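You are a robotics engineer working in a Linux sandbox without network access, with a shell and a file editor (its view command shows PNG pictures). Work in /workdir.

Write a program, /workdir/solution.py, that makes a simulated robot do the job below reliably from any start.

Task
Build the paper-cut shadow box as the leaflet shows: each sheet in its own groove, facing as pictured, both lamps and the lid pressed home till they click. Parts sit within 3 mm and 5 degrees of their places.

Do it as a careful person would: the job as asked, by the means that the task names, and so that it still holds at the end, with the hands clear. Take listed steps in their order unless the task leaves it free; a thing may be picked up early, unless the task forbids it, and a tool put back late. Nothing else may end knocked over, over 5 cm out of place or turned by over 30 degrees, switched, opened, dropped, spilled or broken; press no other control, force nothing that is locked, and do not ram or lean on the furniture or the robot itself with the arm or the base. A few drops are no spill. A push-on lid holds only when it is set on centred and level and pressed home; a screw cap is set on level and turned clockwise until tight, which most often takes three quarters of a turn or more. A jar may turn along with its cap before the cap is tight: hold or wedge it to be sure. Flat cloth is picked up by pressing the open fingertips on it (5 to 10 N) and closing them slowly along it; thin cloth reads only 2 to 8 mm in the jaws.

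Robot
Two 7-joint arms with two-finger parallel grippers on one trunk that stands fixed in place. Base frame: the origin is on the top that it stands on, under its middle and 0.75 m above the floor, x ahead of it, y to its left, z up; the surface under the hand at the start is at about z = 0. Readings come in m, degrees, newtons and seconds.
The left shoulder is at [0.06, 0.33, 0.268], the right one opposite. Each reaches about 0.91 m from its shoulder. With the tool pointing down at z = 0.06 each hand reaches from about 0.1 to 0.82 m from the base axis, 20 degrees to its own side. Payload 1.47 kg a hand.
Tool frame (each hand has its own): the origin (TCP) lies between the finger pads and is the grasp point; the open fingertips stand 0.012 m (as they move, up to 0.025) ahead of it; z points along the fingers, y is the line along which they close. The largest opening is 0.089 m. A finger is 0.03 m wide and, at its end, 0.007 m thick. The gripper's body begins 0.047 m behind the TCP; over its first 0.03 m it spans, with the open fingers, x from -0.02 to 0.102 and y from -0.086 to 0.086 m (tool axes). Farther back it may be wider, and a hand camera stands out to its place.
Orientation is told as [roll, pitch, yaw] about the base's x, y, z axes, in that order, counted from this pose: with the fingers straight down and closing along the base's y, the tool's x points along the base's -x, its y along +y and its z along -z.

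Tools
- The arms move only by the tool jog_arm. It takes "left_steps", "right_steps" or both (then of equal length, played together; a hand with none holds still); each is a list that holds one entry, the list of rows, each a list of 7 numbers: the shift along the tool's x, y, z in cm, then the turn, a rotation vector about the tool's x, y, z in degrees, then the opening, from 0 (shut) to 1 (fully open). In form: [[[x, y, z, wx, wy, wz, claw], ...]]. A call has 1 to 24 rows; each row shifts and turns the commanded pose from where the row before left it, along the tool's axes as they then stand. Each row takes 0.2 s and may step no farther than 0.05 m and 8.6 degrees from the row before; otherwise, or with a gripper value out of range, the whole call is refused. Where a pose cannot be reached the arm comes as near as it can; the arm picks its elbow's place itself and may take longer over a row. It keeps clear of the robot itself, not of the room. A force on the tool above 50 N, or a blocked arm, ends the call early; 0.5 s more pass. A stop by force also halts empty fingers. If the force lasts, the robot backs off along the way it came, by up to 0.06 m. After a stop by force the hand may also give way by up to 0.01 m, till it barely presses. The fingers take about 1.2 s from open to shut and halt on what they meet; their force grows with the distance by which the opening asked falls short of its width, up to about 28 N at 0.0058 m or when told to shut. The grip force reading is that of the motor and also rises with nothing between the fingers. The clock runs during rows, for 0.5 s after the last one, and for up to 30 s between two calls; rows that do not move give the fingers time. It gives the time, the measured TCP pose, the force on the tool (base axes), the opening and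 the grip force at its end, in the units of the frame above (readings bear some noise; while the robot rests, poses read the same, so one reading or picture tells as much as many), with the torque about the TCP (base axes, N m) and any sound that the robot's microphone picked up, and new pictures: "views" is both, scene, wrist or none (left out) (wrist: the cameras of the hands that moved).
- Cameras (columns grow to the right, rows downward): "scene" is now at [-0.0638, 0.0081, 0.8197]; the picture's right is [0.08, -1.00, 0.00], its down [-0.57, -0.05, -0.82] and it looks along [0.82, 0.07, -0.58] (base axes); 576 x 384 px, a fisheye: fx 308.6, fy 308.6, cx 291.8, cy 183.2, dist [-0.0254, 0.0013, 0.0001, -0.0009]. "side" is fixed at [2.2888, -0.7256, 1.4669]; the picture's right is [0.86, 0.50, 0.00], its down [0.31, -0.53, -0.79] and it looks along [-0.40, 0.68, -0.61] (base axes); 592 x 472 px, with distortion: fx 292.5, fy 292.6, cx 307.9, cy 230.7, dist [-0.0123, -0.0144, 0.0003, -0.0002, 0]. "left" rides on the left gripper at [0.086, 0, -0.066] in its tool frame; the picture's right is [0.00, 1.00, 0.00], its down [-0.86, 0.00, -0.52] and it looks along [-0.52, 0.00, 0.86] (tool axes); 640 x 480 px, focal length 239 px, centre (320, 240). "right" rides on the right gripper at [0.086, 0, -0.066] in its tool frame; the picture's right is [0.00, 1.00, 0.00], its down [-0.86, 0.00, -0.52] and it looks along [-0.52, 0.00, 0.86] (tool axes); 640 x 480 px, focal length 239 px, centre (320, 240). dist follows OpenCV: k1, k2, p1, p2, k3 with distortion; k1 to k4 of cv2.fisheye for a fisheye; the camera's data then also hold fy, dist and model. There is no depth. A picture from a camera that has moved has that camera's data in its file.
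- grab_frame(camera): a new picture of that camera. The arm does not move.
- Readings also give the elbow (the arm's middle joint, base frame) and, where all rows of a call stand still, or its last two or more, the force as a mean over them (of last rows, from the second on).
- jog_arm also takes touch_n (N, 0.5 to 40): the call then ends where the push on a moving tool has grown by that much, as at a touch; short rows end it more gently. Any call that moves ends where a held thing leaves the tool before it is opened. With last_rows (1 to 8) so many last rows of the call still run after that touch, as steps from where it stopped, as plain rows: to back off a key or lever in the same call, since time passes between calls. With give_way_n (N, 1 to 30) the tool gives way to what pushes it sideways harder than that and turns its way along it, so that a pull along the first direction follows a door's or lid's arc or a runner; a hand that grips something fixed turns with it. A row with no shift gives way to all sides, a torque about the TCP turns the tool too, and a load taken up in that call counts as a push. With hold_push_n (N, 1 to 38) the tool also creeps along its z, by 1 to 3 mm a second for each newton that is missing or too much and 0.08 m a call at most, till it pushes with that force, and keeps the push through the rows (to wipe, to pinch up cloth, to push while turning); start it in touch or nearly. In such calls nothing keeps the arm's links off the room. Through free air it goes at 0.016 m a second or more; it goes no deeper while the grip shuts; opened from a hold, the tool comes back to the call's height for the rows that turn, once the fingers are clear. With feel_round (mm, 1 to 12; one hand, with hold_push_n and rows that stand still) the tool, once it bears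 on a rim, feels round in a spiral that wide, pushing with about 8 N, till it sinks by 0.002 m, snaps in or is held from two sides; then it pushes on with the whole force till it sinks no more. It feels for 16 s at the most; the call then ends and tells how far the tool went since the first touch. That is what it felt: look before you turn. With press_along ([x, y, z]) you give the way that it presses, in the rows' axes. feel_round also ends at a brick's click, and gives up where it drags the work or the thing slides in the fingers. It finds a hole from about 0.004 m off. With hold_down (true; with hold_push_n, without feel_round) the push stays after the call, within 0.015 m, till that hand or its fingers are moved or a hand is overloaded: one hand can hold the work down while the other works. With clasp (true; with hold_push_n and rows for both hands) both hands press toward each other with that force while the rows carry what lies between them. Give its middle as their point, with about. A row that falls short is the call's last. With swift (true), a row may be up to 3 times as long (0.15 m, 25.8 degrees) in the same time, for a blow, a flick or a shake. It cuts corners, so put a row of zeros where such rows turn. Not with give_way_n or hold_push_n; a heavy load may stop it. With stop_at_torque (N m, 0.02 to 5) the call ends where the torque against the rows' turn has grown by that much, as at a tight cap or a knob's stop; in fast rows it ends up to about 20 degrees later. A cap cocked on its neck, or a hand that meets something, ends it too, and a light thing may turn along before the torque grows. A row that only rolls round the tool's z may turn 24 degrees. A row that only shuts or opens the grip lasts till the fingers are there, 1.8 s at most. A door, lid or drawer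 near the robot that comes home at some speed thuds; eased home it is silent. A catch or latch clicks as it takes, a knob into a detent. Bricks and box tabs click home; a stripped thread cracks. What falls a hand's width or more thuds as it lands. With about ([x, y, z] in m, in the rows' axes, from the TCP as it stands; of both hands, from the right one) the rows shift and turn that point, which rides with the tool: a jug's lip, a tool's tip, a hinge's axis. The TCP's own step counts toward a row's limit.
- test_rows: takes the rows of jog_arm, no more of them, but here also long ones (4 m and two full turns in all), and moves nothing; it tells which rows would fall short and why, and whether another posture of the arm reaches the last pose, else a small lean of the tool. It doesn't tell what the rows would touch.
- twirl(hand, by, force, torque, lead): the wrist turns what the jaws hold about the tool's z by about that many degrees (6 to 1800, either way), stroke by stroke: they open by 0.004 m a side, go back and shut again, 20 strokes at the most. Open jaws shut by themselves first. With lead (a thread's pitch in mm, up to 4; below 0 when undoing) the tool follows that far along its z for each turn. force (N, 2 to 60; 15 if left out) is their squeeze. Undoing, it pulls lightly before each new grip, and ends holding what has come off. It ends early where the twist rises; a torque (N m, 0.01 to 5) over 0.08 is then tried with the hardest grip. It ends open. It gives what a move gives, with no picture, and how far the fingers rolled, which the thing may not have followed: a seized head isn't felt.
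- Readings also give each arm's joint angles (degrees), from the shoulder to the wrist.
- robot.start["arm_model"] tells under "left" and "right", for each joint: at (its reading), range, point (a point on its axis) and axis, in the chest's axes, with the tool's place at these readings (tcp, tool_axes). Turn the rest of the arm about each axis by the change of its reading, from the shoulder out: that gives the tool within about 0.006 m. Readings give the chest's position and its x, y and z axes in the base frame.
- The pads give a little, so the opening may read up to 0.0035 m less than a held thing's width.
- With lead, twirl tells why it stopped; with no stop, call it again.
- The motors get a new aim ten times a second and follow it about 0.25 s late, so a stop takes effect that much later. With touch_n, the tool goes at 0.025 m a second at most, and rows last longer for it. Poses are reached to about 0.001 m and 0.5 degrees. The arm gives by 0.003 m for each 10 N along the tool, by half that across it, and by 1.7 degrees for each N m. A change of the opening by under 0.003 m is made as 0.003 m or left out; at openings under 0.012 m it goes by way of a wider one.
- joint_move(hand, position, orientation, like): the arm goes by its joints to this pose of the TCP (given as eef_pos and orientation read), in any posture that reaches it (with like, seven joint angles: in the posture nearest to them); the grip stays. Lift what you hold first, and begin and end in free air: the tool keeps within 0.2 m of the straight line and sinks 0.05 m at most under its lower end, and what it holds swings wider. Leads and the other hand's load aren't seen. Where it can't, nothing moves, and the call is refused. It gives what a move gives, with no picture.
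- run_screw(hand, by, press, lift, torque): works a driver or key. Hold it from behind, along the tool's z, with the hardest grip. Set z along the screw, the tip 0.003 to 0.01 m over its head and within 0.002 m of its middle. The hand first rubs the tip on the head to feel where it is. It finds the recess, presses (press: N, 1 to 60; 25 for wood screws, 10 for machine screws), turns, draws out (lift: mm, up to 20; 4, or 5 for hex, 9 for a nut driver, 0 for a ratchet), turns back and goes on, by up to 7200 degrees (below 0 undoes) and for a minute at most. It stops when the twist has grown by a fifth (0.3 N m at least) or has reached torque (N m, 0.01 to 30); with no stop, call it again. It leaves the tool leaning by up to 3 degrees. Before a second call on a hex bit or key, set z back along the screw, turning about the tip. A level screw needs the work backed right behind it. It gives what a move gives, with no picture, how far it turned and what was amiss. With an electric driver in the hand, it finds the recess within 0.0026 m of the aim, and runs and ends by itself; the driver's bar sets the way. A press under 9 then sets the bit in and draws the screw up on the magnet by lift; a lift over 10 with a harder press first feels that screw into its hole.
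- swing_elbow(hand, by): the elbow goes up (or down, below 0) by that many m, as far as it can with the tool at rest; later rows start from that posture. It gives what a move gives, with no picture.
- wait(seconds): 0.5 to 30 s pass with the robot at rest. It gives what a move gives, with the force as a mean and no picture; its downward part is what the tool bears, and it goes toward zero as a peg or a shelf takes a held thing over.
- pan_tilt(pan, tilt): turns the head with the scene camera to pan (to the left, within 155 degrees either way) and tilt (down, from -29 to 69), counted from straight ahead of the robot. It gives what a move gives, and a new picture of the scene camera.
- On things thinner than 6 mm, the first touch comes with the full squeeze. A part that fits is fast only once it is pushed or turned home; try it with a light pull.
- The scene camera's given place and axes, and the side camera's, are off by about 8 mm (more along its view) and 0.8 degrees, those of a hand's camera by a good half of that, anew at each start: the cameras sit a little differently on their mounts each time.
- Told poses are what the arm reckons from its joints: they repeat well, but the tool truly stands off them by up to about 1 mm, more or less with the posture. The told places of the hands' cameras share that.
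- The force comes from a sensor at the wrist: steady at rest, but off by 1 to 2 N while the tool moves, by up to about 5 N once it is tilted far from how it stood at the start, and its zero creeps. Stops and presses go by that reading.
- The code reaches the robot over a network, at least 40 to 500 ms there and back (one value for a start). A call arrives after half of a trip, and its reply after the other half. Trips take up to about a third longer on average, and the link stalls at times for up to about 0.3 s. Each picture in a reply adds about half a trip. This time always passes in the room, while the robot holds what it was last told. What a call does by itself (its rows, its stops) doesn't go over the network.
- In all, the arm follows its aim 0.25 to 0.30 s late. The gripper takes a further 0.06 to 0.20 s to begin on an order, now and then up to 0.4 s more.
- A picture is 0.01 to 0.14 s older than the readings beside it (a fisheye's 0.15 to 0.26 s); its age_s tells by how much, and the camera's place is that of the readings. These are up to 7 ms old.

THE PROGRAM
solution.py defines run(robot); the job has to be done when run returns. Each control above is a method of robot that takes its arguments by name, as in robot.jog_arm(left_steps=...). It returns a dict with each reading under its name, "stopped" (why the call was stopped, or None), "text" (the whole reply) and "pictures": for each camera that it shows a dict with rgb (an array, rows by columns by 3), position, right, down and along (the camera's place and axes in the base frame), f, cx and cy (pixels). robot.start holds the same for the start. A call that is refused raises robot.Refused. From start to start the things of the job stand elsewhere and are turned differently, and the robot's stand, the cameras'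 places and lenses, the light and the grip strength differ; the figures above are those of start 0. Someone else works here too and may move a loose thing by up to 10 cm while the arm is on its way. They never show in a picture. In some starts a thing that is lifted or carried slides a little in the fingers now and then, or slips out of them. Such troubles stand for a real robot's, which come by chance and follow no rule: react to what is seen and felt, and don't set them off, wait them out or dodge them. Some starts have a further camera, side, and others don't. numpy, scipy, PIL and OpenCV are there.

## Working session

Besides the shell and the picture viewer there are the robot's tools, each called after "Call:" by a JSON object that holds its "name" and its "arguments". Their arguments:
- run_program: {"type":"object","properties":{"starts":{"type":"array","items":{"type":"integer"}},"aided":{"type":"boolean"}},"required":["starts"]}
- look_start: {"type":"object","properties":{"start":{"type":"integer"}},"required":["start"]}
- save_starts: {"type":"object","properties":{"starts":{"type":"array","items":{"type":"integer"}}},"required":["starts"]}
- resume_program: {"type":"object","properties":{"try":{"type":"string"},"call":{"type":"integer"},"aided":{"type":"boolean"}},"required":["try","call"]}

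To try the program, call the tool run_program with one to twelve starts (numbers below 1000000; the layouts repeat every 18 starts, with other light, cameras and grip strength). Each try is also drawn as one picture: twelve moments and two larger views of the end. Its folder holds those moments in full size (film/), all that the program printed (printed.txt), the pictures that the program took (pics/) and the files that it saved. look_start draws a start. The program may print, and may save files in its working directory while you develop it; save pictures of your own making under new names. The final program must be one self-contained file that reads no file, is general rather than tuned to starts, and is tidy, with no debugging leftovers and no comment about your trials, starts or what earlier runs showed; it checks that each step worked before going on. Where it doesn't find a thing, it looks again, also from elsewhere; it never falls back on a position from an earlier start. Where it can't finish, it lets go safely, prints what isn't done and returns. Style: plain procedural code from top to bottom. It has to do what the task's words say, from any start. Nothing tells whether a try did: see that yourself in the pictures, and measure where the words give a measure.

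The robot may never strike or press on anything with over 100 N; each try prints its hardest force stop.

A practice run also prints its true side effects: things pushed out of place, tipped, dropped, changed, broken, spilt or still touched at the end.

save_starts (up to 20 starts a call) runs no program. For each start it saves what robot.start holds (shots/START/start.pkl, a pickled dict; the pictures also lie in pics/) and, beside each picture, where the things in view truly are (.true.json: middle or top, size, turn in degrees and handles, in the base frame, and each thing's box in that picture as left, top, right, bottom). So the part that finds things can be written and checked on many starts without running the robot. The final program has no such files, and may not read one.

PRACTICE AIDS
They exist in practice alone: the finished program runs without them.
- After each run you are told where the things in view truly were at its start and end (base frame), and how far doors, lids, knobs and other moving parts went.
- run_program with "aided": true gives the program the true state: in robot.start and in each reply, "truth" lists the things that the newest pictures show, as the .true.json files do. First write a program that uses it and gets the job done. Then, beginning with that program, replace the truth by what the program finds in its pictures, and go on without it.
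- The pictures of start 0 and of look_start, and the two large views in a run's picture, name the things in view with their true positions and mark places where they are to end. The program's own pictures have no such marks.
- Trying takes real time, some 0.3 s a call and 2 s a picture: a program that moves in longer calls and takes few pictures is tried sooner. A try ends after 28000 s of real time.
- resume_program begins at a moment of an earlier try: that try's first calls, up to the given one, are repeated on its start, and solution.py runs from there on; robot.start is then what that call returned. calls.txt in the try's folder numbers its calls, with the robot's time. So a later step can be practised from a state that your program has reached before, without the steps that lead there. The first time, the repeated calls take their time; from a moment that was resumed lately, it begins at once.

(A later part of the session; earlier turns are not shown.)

```bash
cd /workdir && wc -l src/*.py dev/*.py && cat src/a_head.py src/b_models.py
```

```text
  115 src/a_head.py
  157 src/b_models.py
  175 src/c_motion.py
  211 src/d_vision.py
  134 src/e_find.py
  243 src/f_job.py
   53 dev/base.py
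    9 dev/crop.py
   90 dev/fit.py
   73 dev/hooks.py
   43 dev/kin.py
   35 dev/lib.py
   24 dev/m_face.py
   39 dev/m_frame.py
   32 dev/m_lamp.py
   49 dev/m_rest.py
   10 dev/mont.py
   15 dev/o1.py
   16 dev/reach.py
   13 dev/resume.py
    7 dev/show.py
    2 dev/sub.py
   15 dev/sum.py
   21 dev/t1.py
   11 dev/t2.py
   35 dev/t3.py
   29 dev/t4.py
   38 dev/t5.py
   21 dev/t6.py
   22 dev/t7.py
    8 dev/t8.py
 1745 total
"""Builds the paper-cut shadow box: two lamps, seven sheets, then the lid.

Each thing is a small edge model that is fitted to the pictures of the hand cameras. The left
hand sets the lamps and the lid, the right hand the sheets, and the idle hand's camera watches.
Lengths are in mm, angles in degrees, and poses are 4 x 4 matrices in the base frame.
"""
from types import SimpleNamespace

import cv2
import numpy as np
from numpy.linalg import inv, norm
from scipy.optimize import linear_sum_assignment
from scipy.spatial.transform import Rotation

# The leaflet's sheets, from the lamps to the front: colour, and the window's outline as seen
# from the front (to the right of the middle, and above the lower edge).
SHEETS = {
    "white diffuser": ((215, 215, 210), []),
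    "orange sunset": ((205, 115, 45), [
        (-60, 50), (13, 50), (6, 58), (3, 69), (8, 82), (16, 88), (24, 90), (33, 88), (41, 81),
        (45, 69), (43, 59), (37, 50), (60, 50), (60, 95), (-14, 95), (-17, 87), (-25, 85),
        (-34, 78), (-43, 81), (-52, 76), (-60, 78)]),
    "purple mountain": ((110, 80, 135), [
        (-60, 64), (-39, 76), (-14, 55), (10, 66), (25, 54), (50, 71), (60, 65), (60, 95),
        (-60, 95)]),
    "green hill": ((75, 130, 70), [
        (-60, 38), (-35, 46), (-15, 48), (5, 46), (35, 36), (50, 32), (60, 32), (60, 95),
        (-60, 95)]),
    "blue boat": ((45, 85, 140), [
        (-60, 26), (0, 25), (-3, 33), (14, 33), (14, 63), (33, 35), (33, 27), (60, 25), (60, 95),
        (-60, 95)]),
    "black fir": ((40, 40, 42), [
        (-60, 20), (-47, 75), (-33, 20), (-24, 52), (-17, 20), (-17, 12), (30, 16), (60, 14),
        (60, 95), (-60, 95)]),
    "gold pane": ((185, 145, 45), [(-62, 10), (62, 10), (62, 100), (-62, 100)]),
}
LAMPS = ("first lamp", "second lamp")
HANDS = ("left", "right")

# The frame's axes: x to its open front, y across it, z up from its foot.
FRAME_TOP, FRAME_FLOOR = 124, 12
GROOVES = [-20 + 13 * i for i in range(7)]
SOCKETS = [(-44, -36), (-44, 36)]
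SOCKET_TOP = 24
SLOTS = [45 * i for i in range(-3, 4)]
RAIL_TOP = 30
SHEET_HEIGHT, LAMP_HEIGHT, LID_HEIGHT, LID_SKIRT = 110, 98, 39, 8

FULL_OPENING = 88.7
FINGERTIP = 25  # how far the shut fingers stand ahead of the TCP
CAMERA = (86.3, 0, -66.5)
HIGH = 330  # with the TCP this high, the fingers are clear of all that stands on the table

S = SimpleNamespace()  # what the program knows; filled in by begin()


class Trouble(Exception):
    """A step did not work."""


class Lost(Trouble):
    """The thing that it names is not where it was."""


# ---------------------------------------------------------------- poses

def shift(*xyz):
    pose = np.eye(4)
    pose[:3, 3] = np.ravel(xyz)
    return pose


def turn(*rotation_vector):
    pose = np.eye(4)
    pose[:3, :3] = Rotation.from_rotvec(np.radians(np.ravel(rotation_vector))).as_matrix()
    return pose


def twist(six):
    return shift(six[:3]) @ turn(six[3:])


def untwist(pose):
    return np.r_[pose[:3, 3], Rotation.from_matrix(pose[:3, :3]).as_rotvec(degrees=True)]


def apply(pose, points):
    return np.asarray(points) @ pose[:3, :3].T + pose[:3, 3]


def heading(pose):
    return np.degrees(np.arctan2(pose[1, 0], pose[0, 0]))


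def slant(pose):
    return np.degrees(np.arccos(np.clip(pose[2, 2], -1, 1)))


def level(pose):
    return shift(pose[:3, 3]) @ turn(0, 0, heading(pose))


def raised(pose, by):
    return shift(0, 0, by) @ pose


def wrap(angle, period=360):
    return (angle + period / 2) % period - period / 2


def tool(yaw, lean=0):
    """A downward tool, turned by yaw and leaning toward its camera's side."""
    return turn(0, 0, yaw) @ turn(0, 180 + lean, 0)


# ---------------------------------------------------------------- models

def line(a, b, fine=False, step=5):
    """Edge samples, one a row: point, tangent, and whether it is a fine detail."""
    a, b = np.array(a, float), np.array(b, float)
    count = max(2, round(norm(b - a) / step))
    points = a + np.outer((np.arange(count) + 0.5) / count, b - a)
    return np.c_[points, np.tile((b - a) / norm(b - a), (count, 1)), np.full(count, fine)]


def ring(x, y, z, radius, fine=False):
    angle = np.linspace(0, 2 * np.pi, 32, endpoint=False)
    c, s, zero = np.cos(angle), np.sin(angle), np.zeros(32)
    return np.c_[x + radius * c, y + radius * s, z + zero, -s, c, zero, zero + fine]


def box(xs, ys, zs):
    return np.sort([xs, ys, zs]).T


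def model(edges=(), boxes=(), rods=(), arcs=(), rim=None):
    """rods (radius, from, to) and arcs (radius, z, near side?) lie round the z axis."""
    return SimpleNamespace(edges=np.vstack([np.zeros((0, 7)), *edges]), rods=rods, arcs=arcs,
                           boxes=np.array(boxes, float), rim=rim)


def frame_model():
    top, floor = FRAME_TOP, FRAME_FLOOR
    edges = [line((x, -73, z), (x, 73, z))
             for x, z in ((-70, top), (-64, top), (-64, floor), (70, floor), (-70, 0), (70, 0))]
    boxes = [box((-70, -64), (-73, 73), (0, top)), box((-70, 70), (-85, 85), (0, floor))]
    ribs = zip([-30] + [x + 1.75 for x in GROOVES], [x - 1.75 for x in GROOVES] + [70])
    for back, front in ribs:
        for s in (-1, 1):
            boxes.append(box((back, front), (68 * s, 73 * s), (0, top - 3)))
            edges.append(line((back + 2, 68 * s, top), (front - 2, 68 * s, top), True))
            for x, inward in ((back, 2), (front, -2)):
                edges.append(line((x + inward, 68 * s, top), (x + inward, 73 * s, top), True))
                edges.append(line((x, 68 * s, floor + 4), (x, 68 * s, top - 6), True, 14))
    for s in (-1, 1):
        boxes.append(box((-70, 70), (73 * s, 85 * s), (0, top)))
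        edges += [line((-70, y * s, z), (70, y * s, z)) for y, z in ((85, top), (73, top), (85, 0))]
        edges += [line((x, 73 * s, floor), (x, 73 * s, top), step=8) for x in (-70, -64)]
        for x in (-70, 70):
            edges.append(line((x, 73 * s, top), (x, 85 * s, top), step=3))
            edges.append(line((x, 85 * s, 0), (x, 85 * s, top), step=8))
    for x, y in SOCKETS:
        edges += [ring(x, y, SOCKET_TOP, 13.1, True), ring(x, y, SOCKET_TOP, 8.3, True)]
    return model(edges, boxes)


def rack_model(filled):
    edges, boxes = [], []
    for back, front in zip(SLOTS, SLOTS[1:]):
        for s in (-1, 1):
            boxes.append(box((back + 2, front - 2), (60 * s, 72 * s), (0, RAIL_TOP)))
            edges += [line((back + 4, y * s, z), (front - 4, y * s, z), step=8)
                      for y in (60, 72) for z in (0, RAIL_TOP)]
            edges += [line((x, 60 * s, RAIL_TOP), (x, 72 * s, RAIL_TOP))
                      for x in (back + 3.8, front - 3.8)]
    for x in SLOTS if filled else []:
        boxes.append(box((x - 1.3, x + 1.3), (-72, 72), (0, SHEET_HEIGHT)))
        for side in (x - 1.3, x + 1.3):
            edges.append(line((side, -72, SHEET_HEIGHT), (side, 72, SHEET_HEIGHT), step=10))
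        for y in (-72, 72):
            edges.append(line((x, y, RAIL_TOP), (x, y, SHEET_HEIGHT), step=12))
    return model(edges, boxes)


def sheet_model(window):
    """x is across the sheet, z up from its lower edge; the rim runs with the card on its left."""
    rim = []
    for corners in ([(-72, 0), (72, 0), (72, SHEET_HEIGHT), (-72, SHEET_HEIGHT)], window[::-1]):
        rim += [line((0, *a), (0, *b), step=4) for a, b in zip(corners, corners[1:] + corners[:1])]
    return model(boxes=[box((-1.3, 1.3), (-72, 72), (0, SHEET_HEIGHT))], rim=np.vstack(rim))


def lid_model():
    corners = [(-75.7, -90.8), (75.7, -90.8), (75.7, 90.8), (-75.7, 90.8)]
    edges = [line((*corners[i - 1], z), (*corners[i], z), z == 0) for i in range(4) for z in (0, 14)]
    boxes = [box((-75.7, 75.7), (-90.8, 90.8), (0, 14)), box((-7, 7), (-7, 7), (14, 36))]
    return model(edges, boxes, rods=[(13, 20, 36)], arcs=[(12.4, 37.5, False)])


def lamp_model():
    return model(boxes=[box((-7.3, 7.3), (-7.3, 7.3), (15, 95))],
                 rods=[(11, 15, 49), (10.55, 53, 94)],
                 arcs=[(7.6, 0.9, True), (10.7, 50.5, True), (8.8, 97.6, False)])


def hand_boxes(opening):
    """The gripper in the tool's axes; the first box is its camera."""
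    half = opening / 2
    tip = FINGERTIP - 13 * (opening / FULL_OPENING) ** 2.5
    boxes = [box((0, 102), (-22, 22), (-110, -58)), box((-22, 22), (-48, 48), (-80, -47)),
             box((-42, 42), (-48, 48), (-250, -72))]
    for s in (-1, 1):
        for depth, thick, near, far in ((15, 7, 0, 17), (16, 11, 17, 37), (18, 18, 37, 50)):
            boxes.append(box((-depth, depth), (s * half, s * (half + thick)), (tip - far, tip - near)))
        boxes.append(box((-19, 19), (s * half * 0.6, s * (36 + half * 0.8)), (-60, tip - 50)))
    return np.array(boxes)


MODELS = {"frame": frame_model(), "rack": rack_model(False), "filled rack": rack_model(True),
          "lid": lid_model(), **{name: lamp_model() for name in LAMPS},
          **{name: sheet_model(window) for name, (_, window) in SHEETS.items()}}

# Where each part belongs in the frame's axes, in the leaflet's order.
HOMES = {**{name: shift(*socket, FRAME_FLOOR) for name, socket in zip(LAMPS, SOCKETS)},
         **{name: shift(x, 0, FRAME_FLOOR) for name, x in zip(SHEETS, GROOVES)},
         "lid": shift(0, 0, FRAME_TOP - LID_SKIRT)}


def outline(name, eye):
    """The edge samples that a thing shows to an eye at that place of the thing's own axes."""
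    shape = MODELS[name]
    parts = [shape.edges]
    away = max(norm(eye[:2]), 15)
    toward = eye[:2] / away
    for radius, low, high in shape.rods:
        for s in (-1, 1):
            k = radius / away
            x, y = radius * (k * toward + s * np.sqrt(1 - k * k) * toward[::-1] * (-1, 1))
            parts.append(line((x, y, low), (x, y, high), step=3))
    for radius, z, near in shape.arcs:
        arc = ring(0, 0, z, radius)
        facing = arc[:, :2] @ toward / radius
        parts.append(arc[facing > 0.35] if near else arc[facing < -0.1])
    if shape.rim is not None and abs(eye[0]) < 0.08 * norm(eye - (0, 0, 55)):
        parts += [line((x, -72, SHEET_HEIGHT), (x, 72, SHEET_HEIGHT), step=10) for x in (-1.3, 1.3)]
    elif shape.rim is not None:
        ray = eye - shape.rim[:, :3]
        # how many pixels wide the sheet's cut edge looks; below zero where it is turned away
        wide = 620 * (np.cross(shape.rim[:, 3:6], (1, 0, 0)) * ray).sum(1) / (ray * ray).sum(1)
        for x in (-1.3, 1.3):
            facing = (eye[0] - x) * x > 0
            shown = (wide < 0) | (wide > 2.5) if facing else wide > 0
            parts.append(shape.rim[shown] + (x, 0, 0, 0, 0, 0, 0))
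    return np.vstack(parts)


def hidden(eye, points, bodies):
    """Which points lie behind one of the bodies, each a pose with boxes."""
    blocked = np.zeros(len(points), bool)
    for pose, boxes in bodies:
        origin = apply(inv(pose), eye)
        pace = (1 / ((points - eye) @ pose[:3, :3] + 1e-9)).T.astype(np.float32)
        enter, leave = 0, 1
        for axis in range(3):
            low = np.outer(np.float32(boxes[:, 0, axis] + 0.4 - origin[axis]), pace[axis])
            high = np.outer(np.float32(boxes[:, 1, axis] - 0.4 - origin[axis]), pace[axis])
            enter = np.maximum(enter, np.minimum(low, high))
            leave = np.minimum(leave, np.maximum(low, high))
        blocked |= (enter < leave).any(0)
    return blocked
```

```bash
cd /workdir && cat src/c_motion.py src/d_vision.py
```

```text
# ---------------------------------------------------------------- moving

def begin(robot):
    S.robot, S.reading, S.snaps = robot, robot.start, 0
    S.things, S.held, S.done = {}, {}, []
    S.aim = {hand: tcp(hand) for hand in HANDS}
    S.claw = {hand: min(1.0, opening(hand) / FULL_OPENING) for hand in HANDS}
    S.mount, S.arm = {}, {}
    for hand in HANDS:
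        S.mount[hand] = inv(tcp(hand)) @ told_camera(robot.start["pictures"][hand])
        arm = robot.start["arm_model"][hand]
        joints = 1000 * np.array(arm["point"])
        wrist = (1000 * np.array(arm["tcp"]) - joints[5]) @ np.array(arm["tool_axes"]).T
        S.arm[hand] = SimpleNamespace(
            shoulder=joints[1] + 1000 * np.array(robot.start["chest position"]),
            span=norm(joints[3] - joints[1]) + norm(joints[5] - joints[3]),
            offset=norm(wrist[:2]), length=wrist[2])


def told_camera(picture):
    axes = np.array([picture["right"], picture["down"], picture["along"]]).T
    return shift(1000 * np.array(picture["position"])) @ turn(
        Rotation.from_matrix(axes).as_rotvec(degrees=True))


def tcp(hand):
    roll, pitch, yaw = S.reading[hand + "_orientation"]
    return (shift(1000 * np.array(S.reading[hand + "_eef_pos"])) @ turn(0, 0, yaw)
            @ turn(0, pitch, 0) @ turn(roll, 0, 0) @ tool(0))


def opening(hand):
    return 1000 * S.reading[hand + "_opening"]


def spare_reach(hand, pose):
    arm = S.arm[hand]
    x, y, z = apply(inv(pose), arm.shoulder)
    return arm.span - np.hypot(np.hypot(x, y) - arm.offset, z + arm.length)


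def within_reach(hand, pose, pivot=None, spare=12, axis=None):
    """The pose, tipped toward the shoulder about the pivot as far as the arm needs."""
    pivot = pose[:3, 3] if pivot is None else pivot
    inward = np.cross((0, 0, 1), S.arm[hand].shoulder - pivot)
    axis = inward / norm(inward) if axis is None else axis * np.sign(axis @ inward)
    for angle in np.arange(0, 50, 0.25):
        tipped = shift(pivot) @ turn(angle * axis) @ shift(-pivot) @ pose
        if spare_reach(hand, tipped) >= spare:
            return tipped
    raise Trouble("it is out of reach")


def bearing(hand, pose):
    x, y, _ = apply(pose, (0, 0, -S.arm[hand].length)) - S.arm[hand].shoulder
    return np.degrees(np.arctan2(y, x))


def rows_through(hand, goals, step):
    """Rows along straight lines; a turn goes the way round that the last joint allows."""
    rows, start = [], S.aim[hand]
    sense = 1 if hand == "left" else -1
    joint = S.reading[hand + "_joint angles"][6]
    for goal in goals:
        q = Rotation.from_matrix((goal @ inv(start))[:3, :3]).as_quat()
        spin = wrap(2 * np.degrees(np.arctan2(q[2], q[3])))
        joint += sense * (spin - wrap(bearing(hand, goal) - bearing(hand, start)))
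        if abs(joint) > 185:
            spin -= sense * np.sign(joint) * 360
            joint = wrap(joint)
        rest = untwist(inv(turn(0, 0, spin) @ start) @ goal)[3:]
        way = goal[:3, 3] - start[:3, 3]
        count = int(max(norm(way) / step, (abs(spin) + norm(rest)) / 8)) + 1
        before = start
        for part in np.arange(1, count + 1) / count:
            pose = turn(0, 0, part * spin) @ start @ turn(part * rest)
            pose[:3, 3] = start[:3, 3] + part * way
            rows.append(untwist(inv(before) @ pose) / (10, 10, 10, 1, 1, 1))
            before = pose
        start = goal
    return rows


def note(reading):
    S.reading = reading
    S.snaps += any(word in reading["text"].partition("heard:")[2] for word in ("snap", "click"))
    return reading["stopped"]


def jog(rows, **options):
    """Plays rows (a list for each hand) and tells why the call was stopped, if it was."""
    steps = {hand + "_steps": [[[*map(float, row), S.claw[hand]] for row in hand_rows]]
             for hand, hand_rows in rows.items()}
    return note(S.robot.jog_arm(**steps, **options))


def move(hand, *goals, step=40, touch=None):
    """Moves the TCP through the poses; tells whether it got there without being stopped."""
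    rows = rows_through(hand, goals, step)
    options = {"touch_n": touch} if touch else {}
    stopped = None
    while rows and not stopped:
        stopped = jog({hand: rows[:24]}, **options)
        rows = rows[24:]
    miss = untwist(inv(goals[-1]) @ tcp(hand))
    if stopped or norm(miss[:3]) > 2.5 or norm(miss[3:]) > 1:
        S.aim[hand] = tcp(hand)
    else:
        S.aim[hand] = goals[-1] @ twist(0.3 * miss)
    if hand in S.held:
        name, grip, width = S.held[hand]
        S.things[name] = tcp(hand) @ grip
        if opening(hand) < width / 2:
            del S.held[hand]
            raise Lost(name)
    return not stopped


def travel(hand, *goals, step=40):
    """A move through free air, which has to arrive."""
    for _ in range(3):
        if not move(hand, *goals, step=step):
            raise Trouble("the arm was stopped on its way")
        miss = untwist(inv(goals[-1]) @ tcp(hand))
        if norm(miss[:3]) < 2.5 and norm(miss[3:]) < 1:
            return
        goals = goals[-1:]
    if norm(miss[:3]) > 15:
        raise Trouble("the arm does not get there")


def above(hand, pose, height):
    return within_reach(hand, raised(pose, height - pose[2, 3])) if pose[2, 3] < height else pose


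def untangle(hand):
    """Near the shoulder the first and third joints wind up against each other; undoes that."""
    joints = list(S.reading[hand + "_joint angles"])
    if abs(joints[2]) < 50:
        return
    travel(hand, above(hand, S.aim[hand], HIGH))
    first = bearing(hand, tcp(hand)) * (-1 if hand == "left" else 1)
    joints[:3] = first, joints[1] * np.cos(np.radians(joints[0] - first)), 0
    try:
        note(S.robot.joint_move(
            hand=hand, position=S.reading[hand + "_eef_pos"],
            orientation=S.reading[hand + "_orientation"], like=[float(angle) for angle in joints]))
    except S.robot.Refused:
        return
    S.aim[hand] = tcp(hand)


def go_over(hand, goal, height=HIGH):
    """Up to that height, across, and down to the goal."""
    if hand not in S.held:
        untangle(hand)
    travel(hand, above(hand, S.aim[hand], height), above(hand, goal, height))
    if hand not in S.held:
        untangle(hand)
    if norm(S.aim[hand] - goal) > 2:
        travel(hand, goal)


def park(hand):
    side = 1 if hand == "left" else -1
    go_over(hand, shift(480, 370 * side, HIGH) @ tool(90 * side))


def set_fingers(hand, width):
    claw = float(np.clip(width / FULL_OPENING, 0, 1))
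    if claw != S.claw[hand]:
        S.claw[hand] = claw
        jog({hand: [np.zeros(6)]})


# ---------------------------------------------------------------- seeing

# How far a fit may shift and turn a thing, along and about its own axes (if held, the tool's).
STANDING = (20, 20, 2, 0.3, 0.3, 10)
LYING = (20, 20, 10, 5, 5, 10)
SLOTTED = (1.5, 6, 0.5, 0.3, 1.5, 1.5)
IN_HAND = (8, 0.5, 8, 0.15, 8, 0.3)
FAIR, SURE = 0.6, 0.8  # the share of a thing's edges that a fit finds
DIRECTIONS = 12


def look(*hands):
    """A view from each hand's camera. The first hand's readings are the ones that count."""
    jog({hand: [np.zeros(6)] for hand in hands}, views="wrist")
    return [make_view(hand, S.reading["pictures"][hand], hand != hands[0]) for hand in hands]


def make_view(hand, picture, other=False):
    image = cv2.GaussianBlur(picture["rgb"].astype(np.float32), (0, 0), 0.5)
    return SimpleNamespace(
        hand=hand, tcp=tcp(hand), image=image, maps=None, nudge=np.zeros(6),
        f=picture["f"], centre=np.array([picture["cx"], picture["cy"]]) - 0.5,
        dx=cv2.Sobel(image, -1, 1, 0, scale=1 / 8), dy=cv2.Sobel(image, -1, 0, 1, scale=1 / 8),
        give=np.repeat((1.5, 0.3) if other else (0.2, 0.05), 3),
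        hands=[(tcp(h), hand_boxes(opening(h))[int(h == hand):]) for h in HANDS])


def camera(view):
    return view.tcp @ S.mount[view.hand] @ twist(view.nudge)


def pixels(view, seen):
    return view.f * seen[..., :2] / np.maximum(seen[..., 2:], 1) + view.centre


def sample(image, spots):
    spots = spots.astype(np.float32)
    return cv2.remap(image, spots[..., 0], spots[..., 1], cv2.INTER_CUBIC,
                     borderMode=cv2.BORDER_REPLICATE)


def in_sight(view, points, things):
    eye = camera(view)
    seen = apply(inv(eye), points)
    shown = (seen[:, 2] > 20) & (abs(pixels(view, seen) - view.centre) < view.centre - 4).all(1)
    bodies = view.hands + [(pose, MODELS[name].boxes) for name, pose in things.items()]
    shown[shown] = ~hidden(eye[:3, 3], points[shown], bodies)
    return shown


def visible_edges(view, name, things):
    edges = outline(name, (inv(things[name]) @ camera(view))[:3, 3])
    others = {thing: pose for thing, pose in things.items() if thing != name or name not in SHEETS}
    return edges[in_sight(view, apply(things[name], edges[:, :3]), others)]


def nearest_edges(view, spots, normals, width):
    """Along each normal, the distance to the likeliest picture edge, and its strength."""
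    steps = np.arange(-width - 0.5, width + 0.75, 0.5)
    probes = spots[:, None] + steps[:, None] * normals[:, None]
    dx, dy = sample(view.dx, probes), sample(view.dy, probes)
    nx, ny = normals.T[:, :, None, None]
    across, along = norm(dx * nx + dy * ny, axis=2), norm(dx * ny - dy * nx, axis=2)
    before, middle, after = across[:, :-2], across[:, 1:-1], across[:, 2:]
    peak = (middle >= before) & (middle > after) & (middle > 3) & (middle > 2 * along[:, 1:-1])
    merit = peak * np.sqrt(middle) * np.exp(-(steps[1:-1] / width) ** 2)
    best = np.arange(len(spots)), merit.argmax(1)
    bend = np.minimum(before[best] - 2 * middle[best] + after[best], -1e-6)
    distance = steps[1:-1][best[1]] + np.clip((before[best] - after[best]) / bend, -1, 1) / 4
    return distance, middle[best] * peak[best]


def edge_errors(view, pose, pivot, edges, width):
    """The edges' errors in pixels, their weights, and how the errors change with a twist of the
    thing (about the pivot) and of the camera."""
    relative = inv(camera(view)) @ pose
    seen = apply(relative, edges[:, :3])
    spots = pixels(view, seen)
    tangents = pixels(view, apply(relative, edges[:, :3] + 0.1 * edges[:, 3:6])) - spots
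    normals = tangents[:, ::-1] * (-1, 1) / (norm(tangents, axis=1, keepdims=True) + 1e-9)
    distance, strength = nearest_edges(view, spots, normals, width)
    slope = np.c_[normals, -(normals * seen[:, :2]).sum(1) / seen[:, 2]] * view.f / seen[:, 2:]
    own, lever = slope @ (relative @ pivot)[:3, :3], apply(inv(pivot), edges[:, :3])
    return (-distance, np.minimum(strength / 10, 1), np.c_[own, np.radians(np.cross(lever, own))],
            -np.c_[slope, np.radians(np.cross(seen, slope))])


def fit(views, guesses, widths=(5, 3, 2, 1.5), calibrate=False):
    """Fits things, given as {name: (pose, give)}, to the views' edges. Returns their poses and
    the share of each one's edges that was found in each view. With calibrate, the camera's mount
    is fitted too."""
    names = list(guesses)
    things = {**S.things, **{name: pose for name, (pose, _) in guesses.items()}}
    give = np.concatenate([g for _, g in guesses.values()] + [view.give for view in views]
                          + [np.repeat((8, 1.0), 3)])
    moved = np.concatenate([np.zeros(6 * len(names))] + [view.nudge for view in views] + [np.zeros(6)])
    shares = {name: np.zeros(len(views)) for name in names}
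    pivots = {name: np.eye(4) for name in names}
    pivots.update({name: inv(grip) for name, grip, _ in S.held.values()})
    for width in widths:
        blocks, weights, errors = [np.zeros((0, len(give)))], [[]], [[]]
        for v, view in enumerate(views):
            for n, name in enumerate(names):
                edges = visible_edges(view, name, things)
                edges = edges[edges[:, 6] == 0] if width > 2 else edges
                shares[name][v] = np.nan
                if len(edges) < 12:
                    continue
                error, weight, by_thing, by_camera = edge_errors(
                    view, things[name], pivots[name], edges, width)
                shares[name][v] = np.mean(((weight > 0) & (abs(error) < 1))[edges[:, 6] == 0])
                block = np.zeros((len(edges), len(give) // 6, 6))
                block[:, n], block[:, len(names) + v], block[:, -1] = by_thing, by_camera, by_camera * calibrate
                blocks.append(block.reshape(len(edges), -1))
                weights.append(weight)
                errors.append(error)
        slopes, weight, error = np.vstack(blocks), np.concatenate(weights), np.concatenate(errors)
        step = np.zeros(len(give))
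        for softness in (width, width / 2, width / 3, width / 4, width / 4):
            trust = weight / (1 + ((error + slopes @ step) / max(softness, 0.5)) ** 2)
            step = -np.linalg.solve(slopes.T @ (slopes * trust[:, None]) + np.diag(give ** -2.0),
                                    slopes.T @ (trust * error) + moved / give ** 2)
        moved += step
        steps = step.reshape(-1, 6)
        for name, change in zip(names, steps):
            things[name] = things[name] @ pivots[name] @ twist(change) @ inv(pivots[name])
        for view, change in zip(views, steps[len(names):]):
            view.nudge = view.nudge + change
        if calibrate:
            S.mount[views[0].hand] = S.mount[views[0].hand] @ twist(steps[-1])
    return {name: things[name] for name in names}, shares


def fit_one(views, name, pose, give, widths=(5, 3, 2, 1.5)):
    """Fits one thing and leaves the views as they were. Returns its pose and the share found."""
    copies = [SimpleNamespace(**vars(view)) for view in views]
    poses, shares = fit(copies, {name: (pose, give)}, widths)
    found = shares[name][np.isfinite(shares[name])]
    return poses[name], found.mean() if len(found) else 0


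def edge_maps(view):
    """For each direction, how near each pixel is to an edge that runs that way, less the mean
    over all directions, so that clutter earns nothing."""
    if view.maps is None:
        strongest = (view.dx ** 2 + view.dy ** 2).argmax(2)[..., None]
        dx, dy = (np.take_along_axis(d, strongest, 2)[..., 0] for d in (view.dx, view.dy))
        edges = cv2.Canny(np.int16(8 * dx), np.int16(8 * dy), 24, 48, L2gradient=True) > 0
        direction = np.degrees(np.arctan2(dy, dx)) + 90
        maps = []
        for angle in np.arange(DIRECTIONS) * 180 / DIRECTIONS:
            runs = edges & (abs(wrap(direction - angle, 180)) < 14)
            maps.append(np.exp(-(cv2.distanceTransform(np.uint8(~runs), cv2.DIST_L2, 3) / 4) ** 2))
        view.maps = np.pad(maps - np.mean(maps, 0), ((0, 0), (1, 1), (1, 1)))
    return view.maps


def rate(view, edges, poses):
    """For each of many poses, how well the edges lie on the picture's edges."""
    relative = np.float32(inv(camera(view)) @ poses)
    axes = relative[:, :3, :3]
    x, y, z = np.moveaxis(axes @ np.float32(edges[:, :3].T) + relative[:, :3, 3:], 1, 0)
    tx, ty, tz = np.moveaxis(axes @ np.float32(edges[:, 3:6].T), 1, 0)
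    z = np.maximum(z, 1)
    maps = edge_maps(view)
    direction = np.rint(np.arctan2(ty * z - y * tz, tx * z - x * tz) * (DIRECTIONS / np.pi))
    column = np.clip(view.f * x / z + np.float32(view.centre[0] + 1.5), 0, maps.shape[2] - 1)
    row = np.clip(view.f * y / z + np.float32(view.centre[1] + 1.5), 0, maps.shape[1] - 1)
    return maps[direction.astype(int) % DIRECTIONS, row.astype(int), column.astype(int)].mean(1)


def spread(about, reach, spin, pitch=6):
    """Batches of level poses within reach (mm) and spin (degrees) of a pose."""
    across = np.arange(-(min(reach, 50) // pitch), min(reach, 50) // pitch + 1) * pitch
    offsets = np.array([shift(x, y, 0) for x in across for y in across])
    centres = np.arange(-np.ceil(reach / 100 - 0.5), np.ceil(reach / 100 - 0.5) + 1) * 100
    return [offsets @ shift(x, y, 0) @ level(about) @ turn(0, 0, yaw) for x in centres
            for y in centres for yaw in np.arange(-(spin // 6), spin // 6 + 1) * 6]


def slides(hand):
    """Batches of the poses to which the held thing may have slid between the fingers."""
    offsets = np.array([shift(x, 0, z) for x in range(-12, 13, 3) for z in range(-12, 13, 3)])
    return [tcp(hand) @ offsets @ turn(0, angle, 0) @ S.held[hand][1] for angle in range(-24, 25, 3)]


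def search(views, name, batches, give, keep=6):
    """Fits that start from the likeliest of many poses, the best fit first. The poses of a batch
    lie so close together that they show the same edges."""
    poses, scores = [], []
    for batch in batches:
        rating = np.zeros(len(batch))
        for view in views:
            edges = visible_edges(view, name, {name: batch[len(batch) // 2]})
            edges = edges[edges[:, 6] == 0]
            if len(edges) >= 20:
                rating += rate(view, edges[::len(edges) // 70 + 1], batch) * len(edges) ** 0.25
        best = np.argsort(-rating)[:3]
        poses += list(batch[best])
        scores += list(rating[best])
    picks = []
    for i in np.argsort(scores)[::-1]:
        gaps = [untwist(inv(pose) @ poses[i]) for pose in picks]
        if all(norm(gap[:3]) > 8 or norm(gap[3:]) > 8 for gap in gaps):
            picks.append(poses[i])
        if len(picks) == keep:
            break
    fits = [fit_one(views, name, pose, give, (7, 5, 3, 2, 1.5)) for pose in picks]
    return sorted(fits, key=lambda found: -found[1])
```

```bash
cd /workdir && cat src/e_find.py src/f_job.py
```

```text
# ---------------------------------------------------------------- finding the things

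MIDDLE = (570, 0, 70)  # of the table's part in front of the robot


def vantage(hand, target, yaw, lean, distance):
    """A pose from which the hand's camera has the target in plain view."""
    pose = (shift(target) @ tool(yaw, lean) @ turn(0, -15, 0) @ shift(0, 0, -distance)
            @ turn(0, 15, 0) @ inv(shift(CAMERA)))
    return within_reach(hand, pose, np.array(target))


def place(name, pose):
    """Notes where a thing is; the parts in the frame go with it."""
    S.things[name] = pose
    if name == "frame":
        S.things.update({part: pose @ HOMES[part] for part in S.done})
    for hand, (held, _, width) in S.held.items():
        if held == name:
            S.held[hand] = name, inv(tcp(hand)) @ pose, width


def spot(views, name, give, batches=None):
    """Finds a thing where it was or, if it was moved, nearby; tells whether it did."""
    pose, share = fit_one(views, name, S.things[name], give)
    if share < SURE:
        others = [at[:3, 3] for thing, at in S.things.items() if thing != name and thing in LAMPS]
        for near, better in search(views, name, batches or spread(S.things[name], 130, 24), give):
            if better > share + 0.07 and all(norm(near[:3, 3] - at) > 20 for at in others):
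                pose, share = near, better
    if share >= FAIR:
        place(name, pose)
    return share >= FAIR


def seek(hand, name, about, reach, spin, give):
    """Searches widely for a thing, from one place after another, and confirms it from a second."""
    target = (*about[:2, 3], 70)
    yaws = (0, 90, 180) if hand == "left" else (-90, -180, 0)
    candidate = None
    for distance, yaw in [(distance, yaw) for distance in (440, 360) for yaw in yaws]:
        go_over(hand, vantage(hand, target, yaw, 0, distance))
        views = look(hand)
        pose, share = search(views, name, spread(about, reach, spin), give, 10)[0]
        if share > SURE or share > FAIR and candidate is not None and norm(
                (pose - candidate)[:3, 3]) < 15:
            return place(name, pose)
        candidate = pose if share > FAIR else candidate
    raise Trouble(f"the {name} is nowhere to be seen")


def calibrate(hand, attitudes):
    """Looks at the frame from several sides to find how the camera sits on the hand."""
    for _ in range(3):
        views = []
        for yaw, lean in attitudes:
            go_over(hand, vantage(hand, apply(S.things["frame"], (0, 0, 70)), yaw, lean, 340))
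            view, = look(hand)
            before = S.things["frame"]
            pose, share = search([view], "frame", spread(before, 130, 24), LYING)[0]
            if share < FAIR:
                continue
            if norm((pose - before)[:3, 3]) > 20:
                place("frame", level(pose))
                views = []
            view.nudge = untwist(inv(camera(view)) @ S.things["frame"] @ inv(pose) @ camera(view))
            views.append(view)
        mount = S.mount[hand]
        poses, shares = fit(views, {"frame": (S.things["frame"], LYING)}, (3, 3, 3, 2, 2, 1.5, 1.5), True)
        if len(views) >= 4 and min(shares["frame"]) > FAIR and max(
                norm(view.nudge[:3]) for view in views) < 1.5:
            place("frame", poses["frame"])
            return views
        S.mount[hand] = mount
    raise Trouble("the pictures of the frame do not agree")


def colour(views, points, things):
    seen = [sample(view.image, pixels(view, apply(inv(camera(view)), points))[None])[0][
        in_sight(view, points, things)] for view in views]
    return np.median(np.vstack(seen), 0)


def colour_gap(a, b):
    gap = np.log(np.add(a, 15) / np.add(b, 15))
    return norm(gap - 0.7 * gap.mean())


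def find_sheets(views):
    """Finds the rack and tells its sheets apart by their colours."""
    frame = S.things["frame"]
    rack, share = search(views[:2], "filled rack", spread(frame @ shift(0, -250, 0), 130, 24), STANDING)[0]
    if share < FAIR:
        seek("right", "filled rack", frame, 350, 90, STANDING)
        rack, views = S.things.pop("filled rack"), look("right")
    rack, _ = fit_one(views, "filled rack", rack, STANDING)
    place("rack", rack)
    slots = [rack @ shift(x, 0, 0) for x in SLOTS]
    border = [(0, y, SHEET_HEIGHT - 5) for y in range(-60, 61, 5)]
    colours = [colour(views, apply(slot, border), {"frame": frame}) for slot in slots]
    gaps = [[colour_gap(seen, known) for seen in colours] for known, _ in SHEETS.values()]
    for name, slot in zip(SHEETS, linear_sum_assignment(gaps)[1]):
        place(name, slots[slot])


def find_lamps(views):
    frame = S.things["frame"]
    found = search(views, LAMPS[0], spread(frame @ shift(-100, 200, 0), 150, 0, 4), STANDING, 12)
    lamps = []
    for pose, share in found:
        if share > FAIR and all(norm((pose - lamp)[:3, 3]) > 20 for lamp in lamps):
            lamps.append(pose)
    if len(lamps) < 2:
        raise Trouble("the two lamps are nowhere to be seen")
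    for name, pose in zip(LAMPS, sorted(lamps[:2], key=lambda lamp: lamp[1, 3])):
        place(name, pose)


def survey():
    for hand in HANDS:
        set_fingers(hand, FULL_OPENING)
    park("right")
    seek("left", "frame", shift(*MIDDLE[:2], 12), 250, 180, LYING)
    left = calibrate("left", ((0, -20), (45, 15), (120, 0), (180, 20), (270, 10)))
    go_over("left", vantage("left", apply(S.things["frame"], (-100, 200, 50)), 150, 10, 340))
    find_lamps(left[-2:] + look("left"))
    park("left")
    right = calibrate("right", ((-10, -10), (-60, 35), (-120, 0), (-180, 15), (-90, 10)))
    go_over("right", vantage("right", apply(S.things["frame"], (0, -250, 50)), -90, 10, 340))
    find_sheets(look("right") + right[::-1])
    seek("left", "lid", S.things["frame"] @ shift(0, 250, 0), 250, 90, LYING)
    S.stores = {name: S.things[name] for name in HOMES}


# ---------------------------------------------------------------- handling the parts

def centred(name, grip):
    """The jaws put the part's axis, or a sheet's whole plane, midway between them."""
    grip = grip.copy()
    if name in SHEETS:
        normal = grip[:3, 0]
        grip[:3, :3] = (turn(np.degrees(np.cross(normal, (0, np.sign(normal[1]), 0)))) @ grip)[:3, :3]
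    else:
        axis = grip[:3, 2]
        grip[:3, :3] = (turn(np.degrees(np.cross(axis, axis * (1, 0, 1)))) @ grip)[:3, :3]
    grip[1, 3] = 0
    return grip


def take(hand, name, pose, thickness):
    """Goes straight on to the pose and grips."""
    back, width = S.aim[hand], opening(hand)
    if not move(hand, pose, step=5, touch=5):
        move(hand, back)
        raise Trouble("the fingers met something on the way to it")
    set_fingers(hand, 0)
    jog({hand: [np.zeros(6)] * 2})
    if not 0.6 * thickness < opening(hand) < thickness + 2:
        set_fingers(hand, width)
        move(hand, back)
        raise Trouble("the fingers did not get it")
    S.held[hand] = name, centred(name, inv(tcp(hand)) @ S.things[name]), opening(hand)


def holding(hand, pose):
    """The pose of the TCP that puts the held thing at that pose of the frame's axes."""
    return S.things["frame"] @ pose @ inv(S.held[hand][1])


def release(hand, width):
    del S.held[hand]
    set_fingers(hand, width)
    jog({hand: [np.zeros(6)] * 2})


def inspect(hand, watcher=None):
    """Finds the frame anew and, with the other hand's camera to help, the held part."""
    name, grip, _ = S.held[hand]
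    views = look(hand, watcher) if watcher else look(hand)
    if not spot(views, "frame", STANDING):
        raise Lost("frame")
    if not watcher:
        return
    place(name, tcp(hand) @ centred(name, grip))
    fit(views, {"frame": (S.things["frame"], STANDING)}, (2, 1.5))
    if not spot(views, name, IN_HAND, slides(hand)):
        raise Trouble("it is not to be seen between the fingers")
    poses, _ = fit(views, {"frame": (S.things["frame"], STANDING), name: (S.things[name], IN_HAND)},
                   (3, 2, 1.5, 1.5))
    for thing, pose in poses.items():
        place(thing, pose)


def line_up(hand, goal, tolerance, watcher=None):
    """Brings the held part to a goal in the frame's axes, by sight."""
    name = S.held[hand][0]
    for _ in range(4):
        pose = within_reach(hand, holding(hand, goal), apply(S.things["frame"], goal[:3, 3]), 3)
        travel(hand, pose)
        inspect(hand, watcher)
        miss = untwist(inv(S.things["frame"] @ goal) @ S.things[name])
        if norm(miss[:2]) < tolerance and abs(miss[2]) < 3 and slant(inv(pose) @ holding(hand, goal)) < 90:
            if abs(miss[5]) < tolerance and norm(untwist(inv(pose) @ holding(hand, goal))[3:]) < 2 or spare_reach(hand, pose) < 6:
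                return


def click_in(hand, name, height, width):
    """Sets the part down, lets go, and presses on its top with the shut fingertips till it clicks."""
    snaps, home = S.snaps, S.things["frame"] @ HOMES[name]
    move(hand, holding(hand, raised(HOMES[name], -2)), step=2, touch=4)
    if (inv(home) @ S.things[name])[2, 3] > 4.5:
        raise Trouble("it stands on a rim")
    release(hand, width)
    top = apply(home, (0, 0, height + FINGERTIP + 1))
    pose = shift(top) @ tool(heading(tcp(hand)) + 180)
    travel(hand, raised(tcp(hand), 10), raised(pose, 8))
    for _ in range(2):
        if S.snaps > snaps:
            return
        set_fingers(hand, 0)
        move(hand, raised(pose, -4), step=2, touch=3)
        for force in (12, 18, 24, 31, 38):
            if S.snaps == snaps:
                jog({hand: [np.zeros(6)] * 8}, hold_push_n=force, give_way_n=2)
        jog({hand: [(0, 0, -1, 0, 0, 0)] * 4 + [np.zeros(6)]})
        S.aim[hand] = tcp(hand)
        travel(hand, raised(pose, 15))
    if S.snaps == snaps:
        raise Trouble("it did not click")


def watch_from(hand):
    """The right hand watches the frame from its side, the left hand from behind it."""
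    pose = S.things["frame"] @ (shift(-20, -250, 200) @ tool(-90, 65) if hand == "right" else
                                shift(-240, 0, 320) @ tool(0, -30) @ inv(shift(CAMERA)))
    pose = within_reach(hand, pose)
    if norm((S.aim[hand] - pose)[:3, 3]) > 20:
        go_over(hand, pose)
    set_fingers(hand, FULL_OPENING)


def fetch_lamp(name):
    grasp = shift(0, 0, LAMP_HEIGHT - 4) @ tool(180)
    set_fingers("left", 45)
    go_over("left", raised(S.things[name] @ grasp, 50), 240)
    if not spot(look("left"), name, STANDING, spread(S.things[name], 130, 0, 4)):
        raise Lost(name)
    travel("left", raised(S.things[name] @ grasp, 35))
    take("left", name, S.things[name] @ grasp, 21)


def insert_lamp(name):
    home = HOMES[name]
    over = raised(home, FRAME_TOP)
    go_over("left", within_reach("left", holding("left", over)), 245)
    line_up("left", over, 3, "right")
    if not move("left", holding("left", raised(home, 30)), step=5, touch=4):
        raise Trouble("it met something in the frame")
    line_up("left", raised(home, 20), 0.8)
    click_in("left", name, LAMP_HEIGHT, 27)


def sheet_grasp(name):
    """The TCP in a sheet's axes, leaning no more than the arm needs to reach the groove."""
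    for lean in (25, 30, 35, 40, 45):
        depth = 20 - 15 * np.sin(np.radians(lean))
        grasp = shift(0, 0, SHEET_HEIGHT - depth) @ tool(-90, lean) @ shift(0, 0, -FINGERTIP)
        if spare_reach("right", S.things["frame"] @ raised(HOMES[name], FRAME_TOP) @ grasp) > 12:
            break
    return grasp


def fetch_sheet(name):
    hand, grasp = "right", sheet_grasp(name)
    set_fingers(hand, 20)
    go_over(hand, within_reach(hand, raised(S.things[name] @ shift(-35, 0, 0) @ grasp, 55)), 220)
    watch_from("left")
    if not spot(look(hand), name, SLOTTED, spread(S.things[name], 20, 0, 3)):
        raise Lost(name)
    tip = apply(S.things[name] @ grasp, (0, 0, FINGERTIP))
    pose = within_reach(hand, S.things[name] @ grasp, tip, 6, S.things[name][:3, 1])
    travel(hand, within_reach(hand, raised(pose, 30), spare=3))
    take(hand, name, pose, 2.6)
    beside = holding(hand, shift(0, -220, FRAME_TOP) @ HOMES[name])
    travel(hand, within_reach(hand, raised(pose, 35), spare=3),
           within_reach(hand, raised(pose, FRAME_TOP + 12)), within_reach(hand, beside))


def insert_sheet(name):
    hand, home = "right", HOMES[name]
    over = raised(home, FRAME_TOP - FRAME_FLOOR + 8)
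    watch_from("left")
    line_up(hand, over, 0.8, "left")
    if not move(hand, holding(hand, raised(over, -22)), step=2, touch=2.5):
        raise Trouble("it did not enter its groove")
    # The opening fingers would push the sheet behind, so they let go just above its top edge.
    tips = apply(inv(S.held[hand][1]), [(x, 0, FINGERTIP) for x in (-15, 15)])
    last = holding(hand, raised(home, max(2, SHEET_HEIGHT - tips[:, 2].min())))
    if not move(hand, last, step=5, touch=4):
        raise Trouble("it stuck in its groove")
    release(hand, 12)
    travel(hand, raised(last, 10), within_reach(hand, raised(last, 70)))
    views = look(hand, "left")
    spot(views, "frame", STANDING)
    fit(views, {"frame": (S.things["frame"], STANDING)}, (2, 1.5))
    pose, share = fit_one(views, name, S.things["frame"] @ home, (0.3, 0.5, 1, 0.5, 0.1, 0.1), (3, 2, 1.5))
    print("   seated", round(share, 2), untwist(inv(S.things["frame"] @ home) @ pose))
    if share < FAIR:
        raise Lost(name)


def fetch_lid(name):
    hand = "left"
    set_fingers(hand, 55)
    away = (S.things[name] - S.things["frame"])[:2, 3]
    yaw = np.degrees(np.arctan2(away[1], away[0])) + 180
    go_over(hand, vantage(hand, apply(S.things[name], (0, 0, 14)), yaw, 0, 270), 260)
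    views = look(hand)
    if not spot(views, name, LYING, spread(S.things[name], 130, 90)):
        raise Lost(name)
    grasp = shift(0, 0, LID_HEIGHT + 1) @ tool(yaw - heading(S.things[name]))
    go_over(hand, within_reach(hand, raised(S.things[name] @ grasp, 60)), 200)
    before = S.things[name]
    if not spot(look(hand) + views, name, LYING) or norm((S.things[name] - before)[:3, 3]) > 15:
        raise Trouble("it was moved")
    travel(hand, raised(S.things[name] @ grasp, 35))
    take(hand, name, S.things[name] @ grasp, 26)


def insert_lid(name):
    hand = "left"
    over = raised(HOMES[name], LID_SKIRT + 12)
    end = holding(hand, over)
    if abs(wrap(heading(end) - bearing(hand, end) - 45)) > 90:
        place(name, S.things[name] @ turn(0, 0, 180))
    go_over(hand, within_reach(hand, holding(hand, over)), 205)
    line_up(hand, over, 1.2, "right")
    click_in(hand, name, LID_HEIGHT, 45)


def install(name):
    hand, fetch, insert = (("right", fetch_sheet, insert_sheet) if name in SHEETS else
                           ("left", fetch_lamp, insert_lamp) if name in LAMPS else
                           ("left", fetch_lid, insert_lid))
    for _ in range(8):
        try:
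            if hand == "left":
                watch_from("right")
            if hand not in S.held:
                fetch(name)
            insert(name)
            S.done.append(name)
            return place("frame", S.things["frame"])
        except Lost as lost:
            print(f"Looking for the {lost}.")
            _postmortem()
            raise
        except Trouble as trouble:
            print(f"The {name}: {trouble}.")
            if hand in S.held:
                move(hand, above(hand, tcp(hand), 245 if name != "lid" else 205), step=20)
    raise Trouble(f"the {name} would not go in")


def run(robot):
    begin(robot)
    try:
        survey()
        for name in HOMES:
            install(name)
    except (Trouble, robot.Refused) as trouble:
        print("Stopped:", trouble)
    missing = [name for name in HOMES if name not in S.done]
    print("Not done: " + ", ".join(missing) if missing else "The shadow box is built.")
    if not missing:
        for hand in HANDS:
            park(hand)
```

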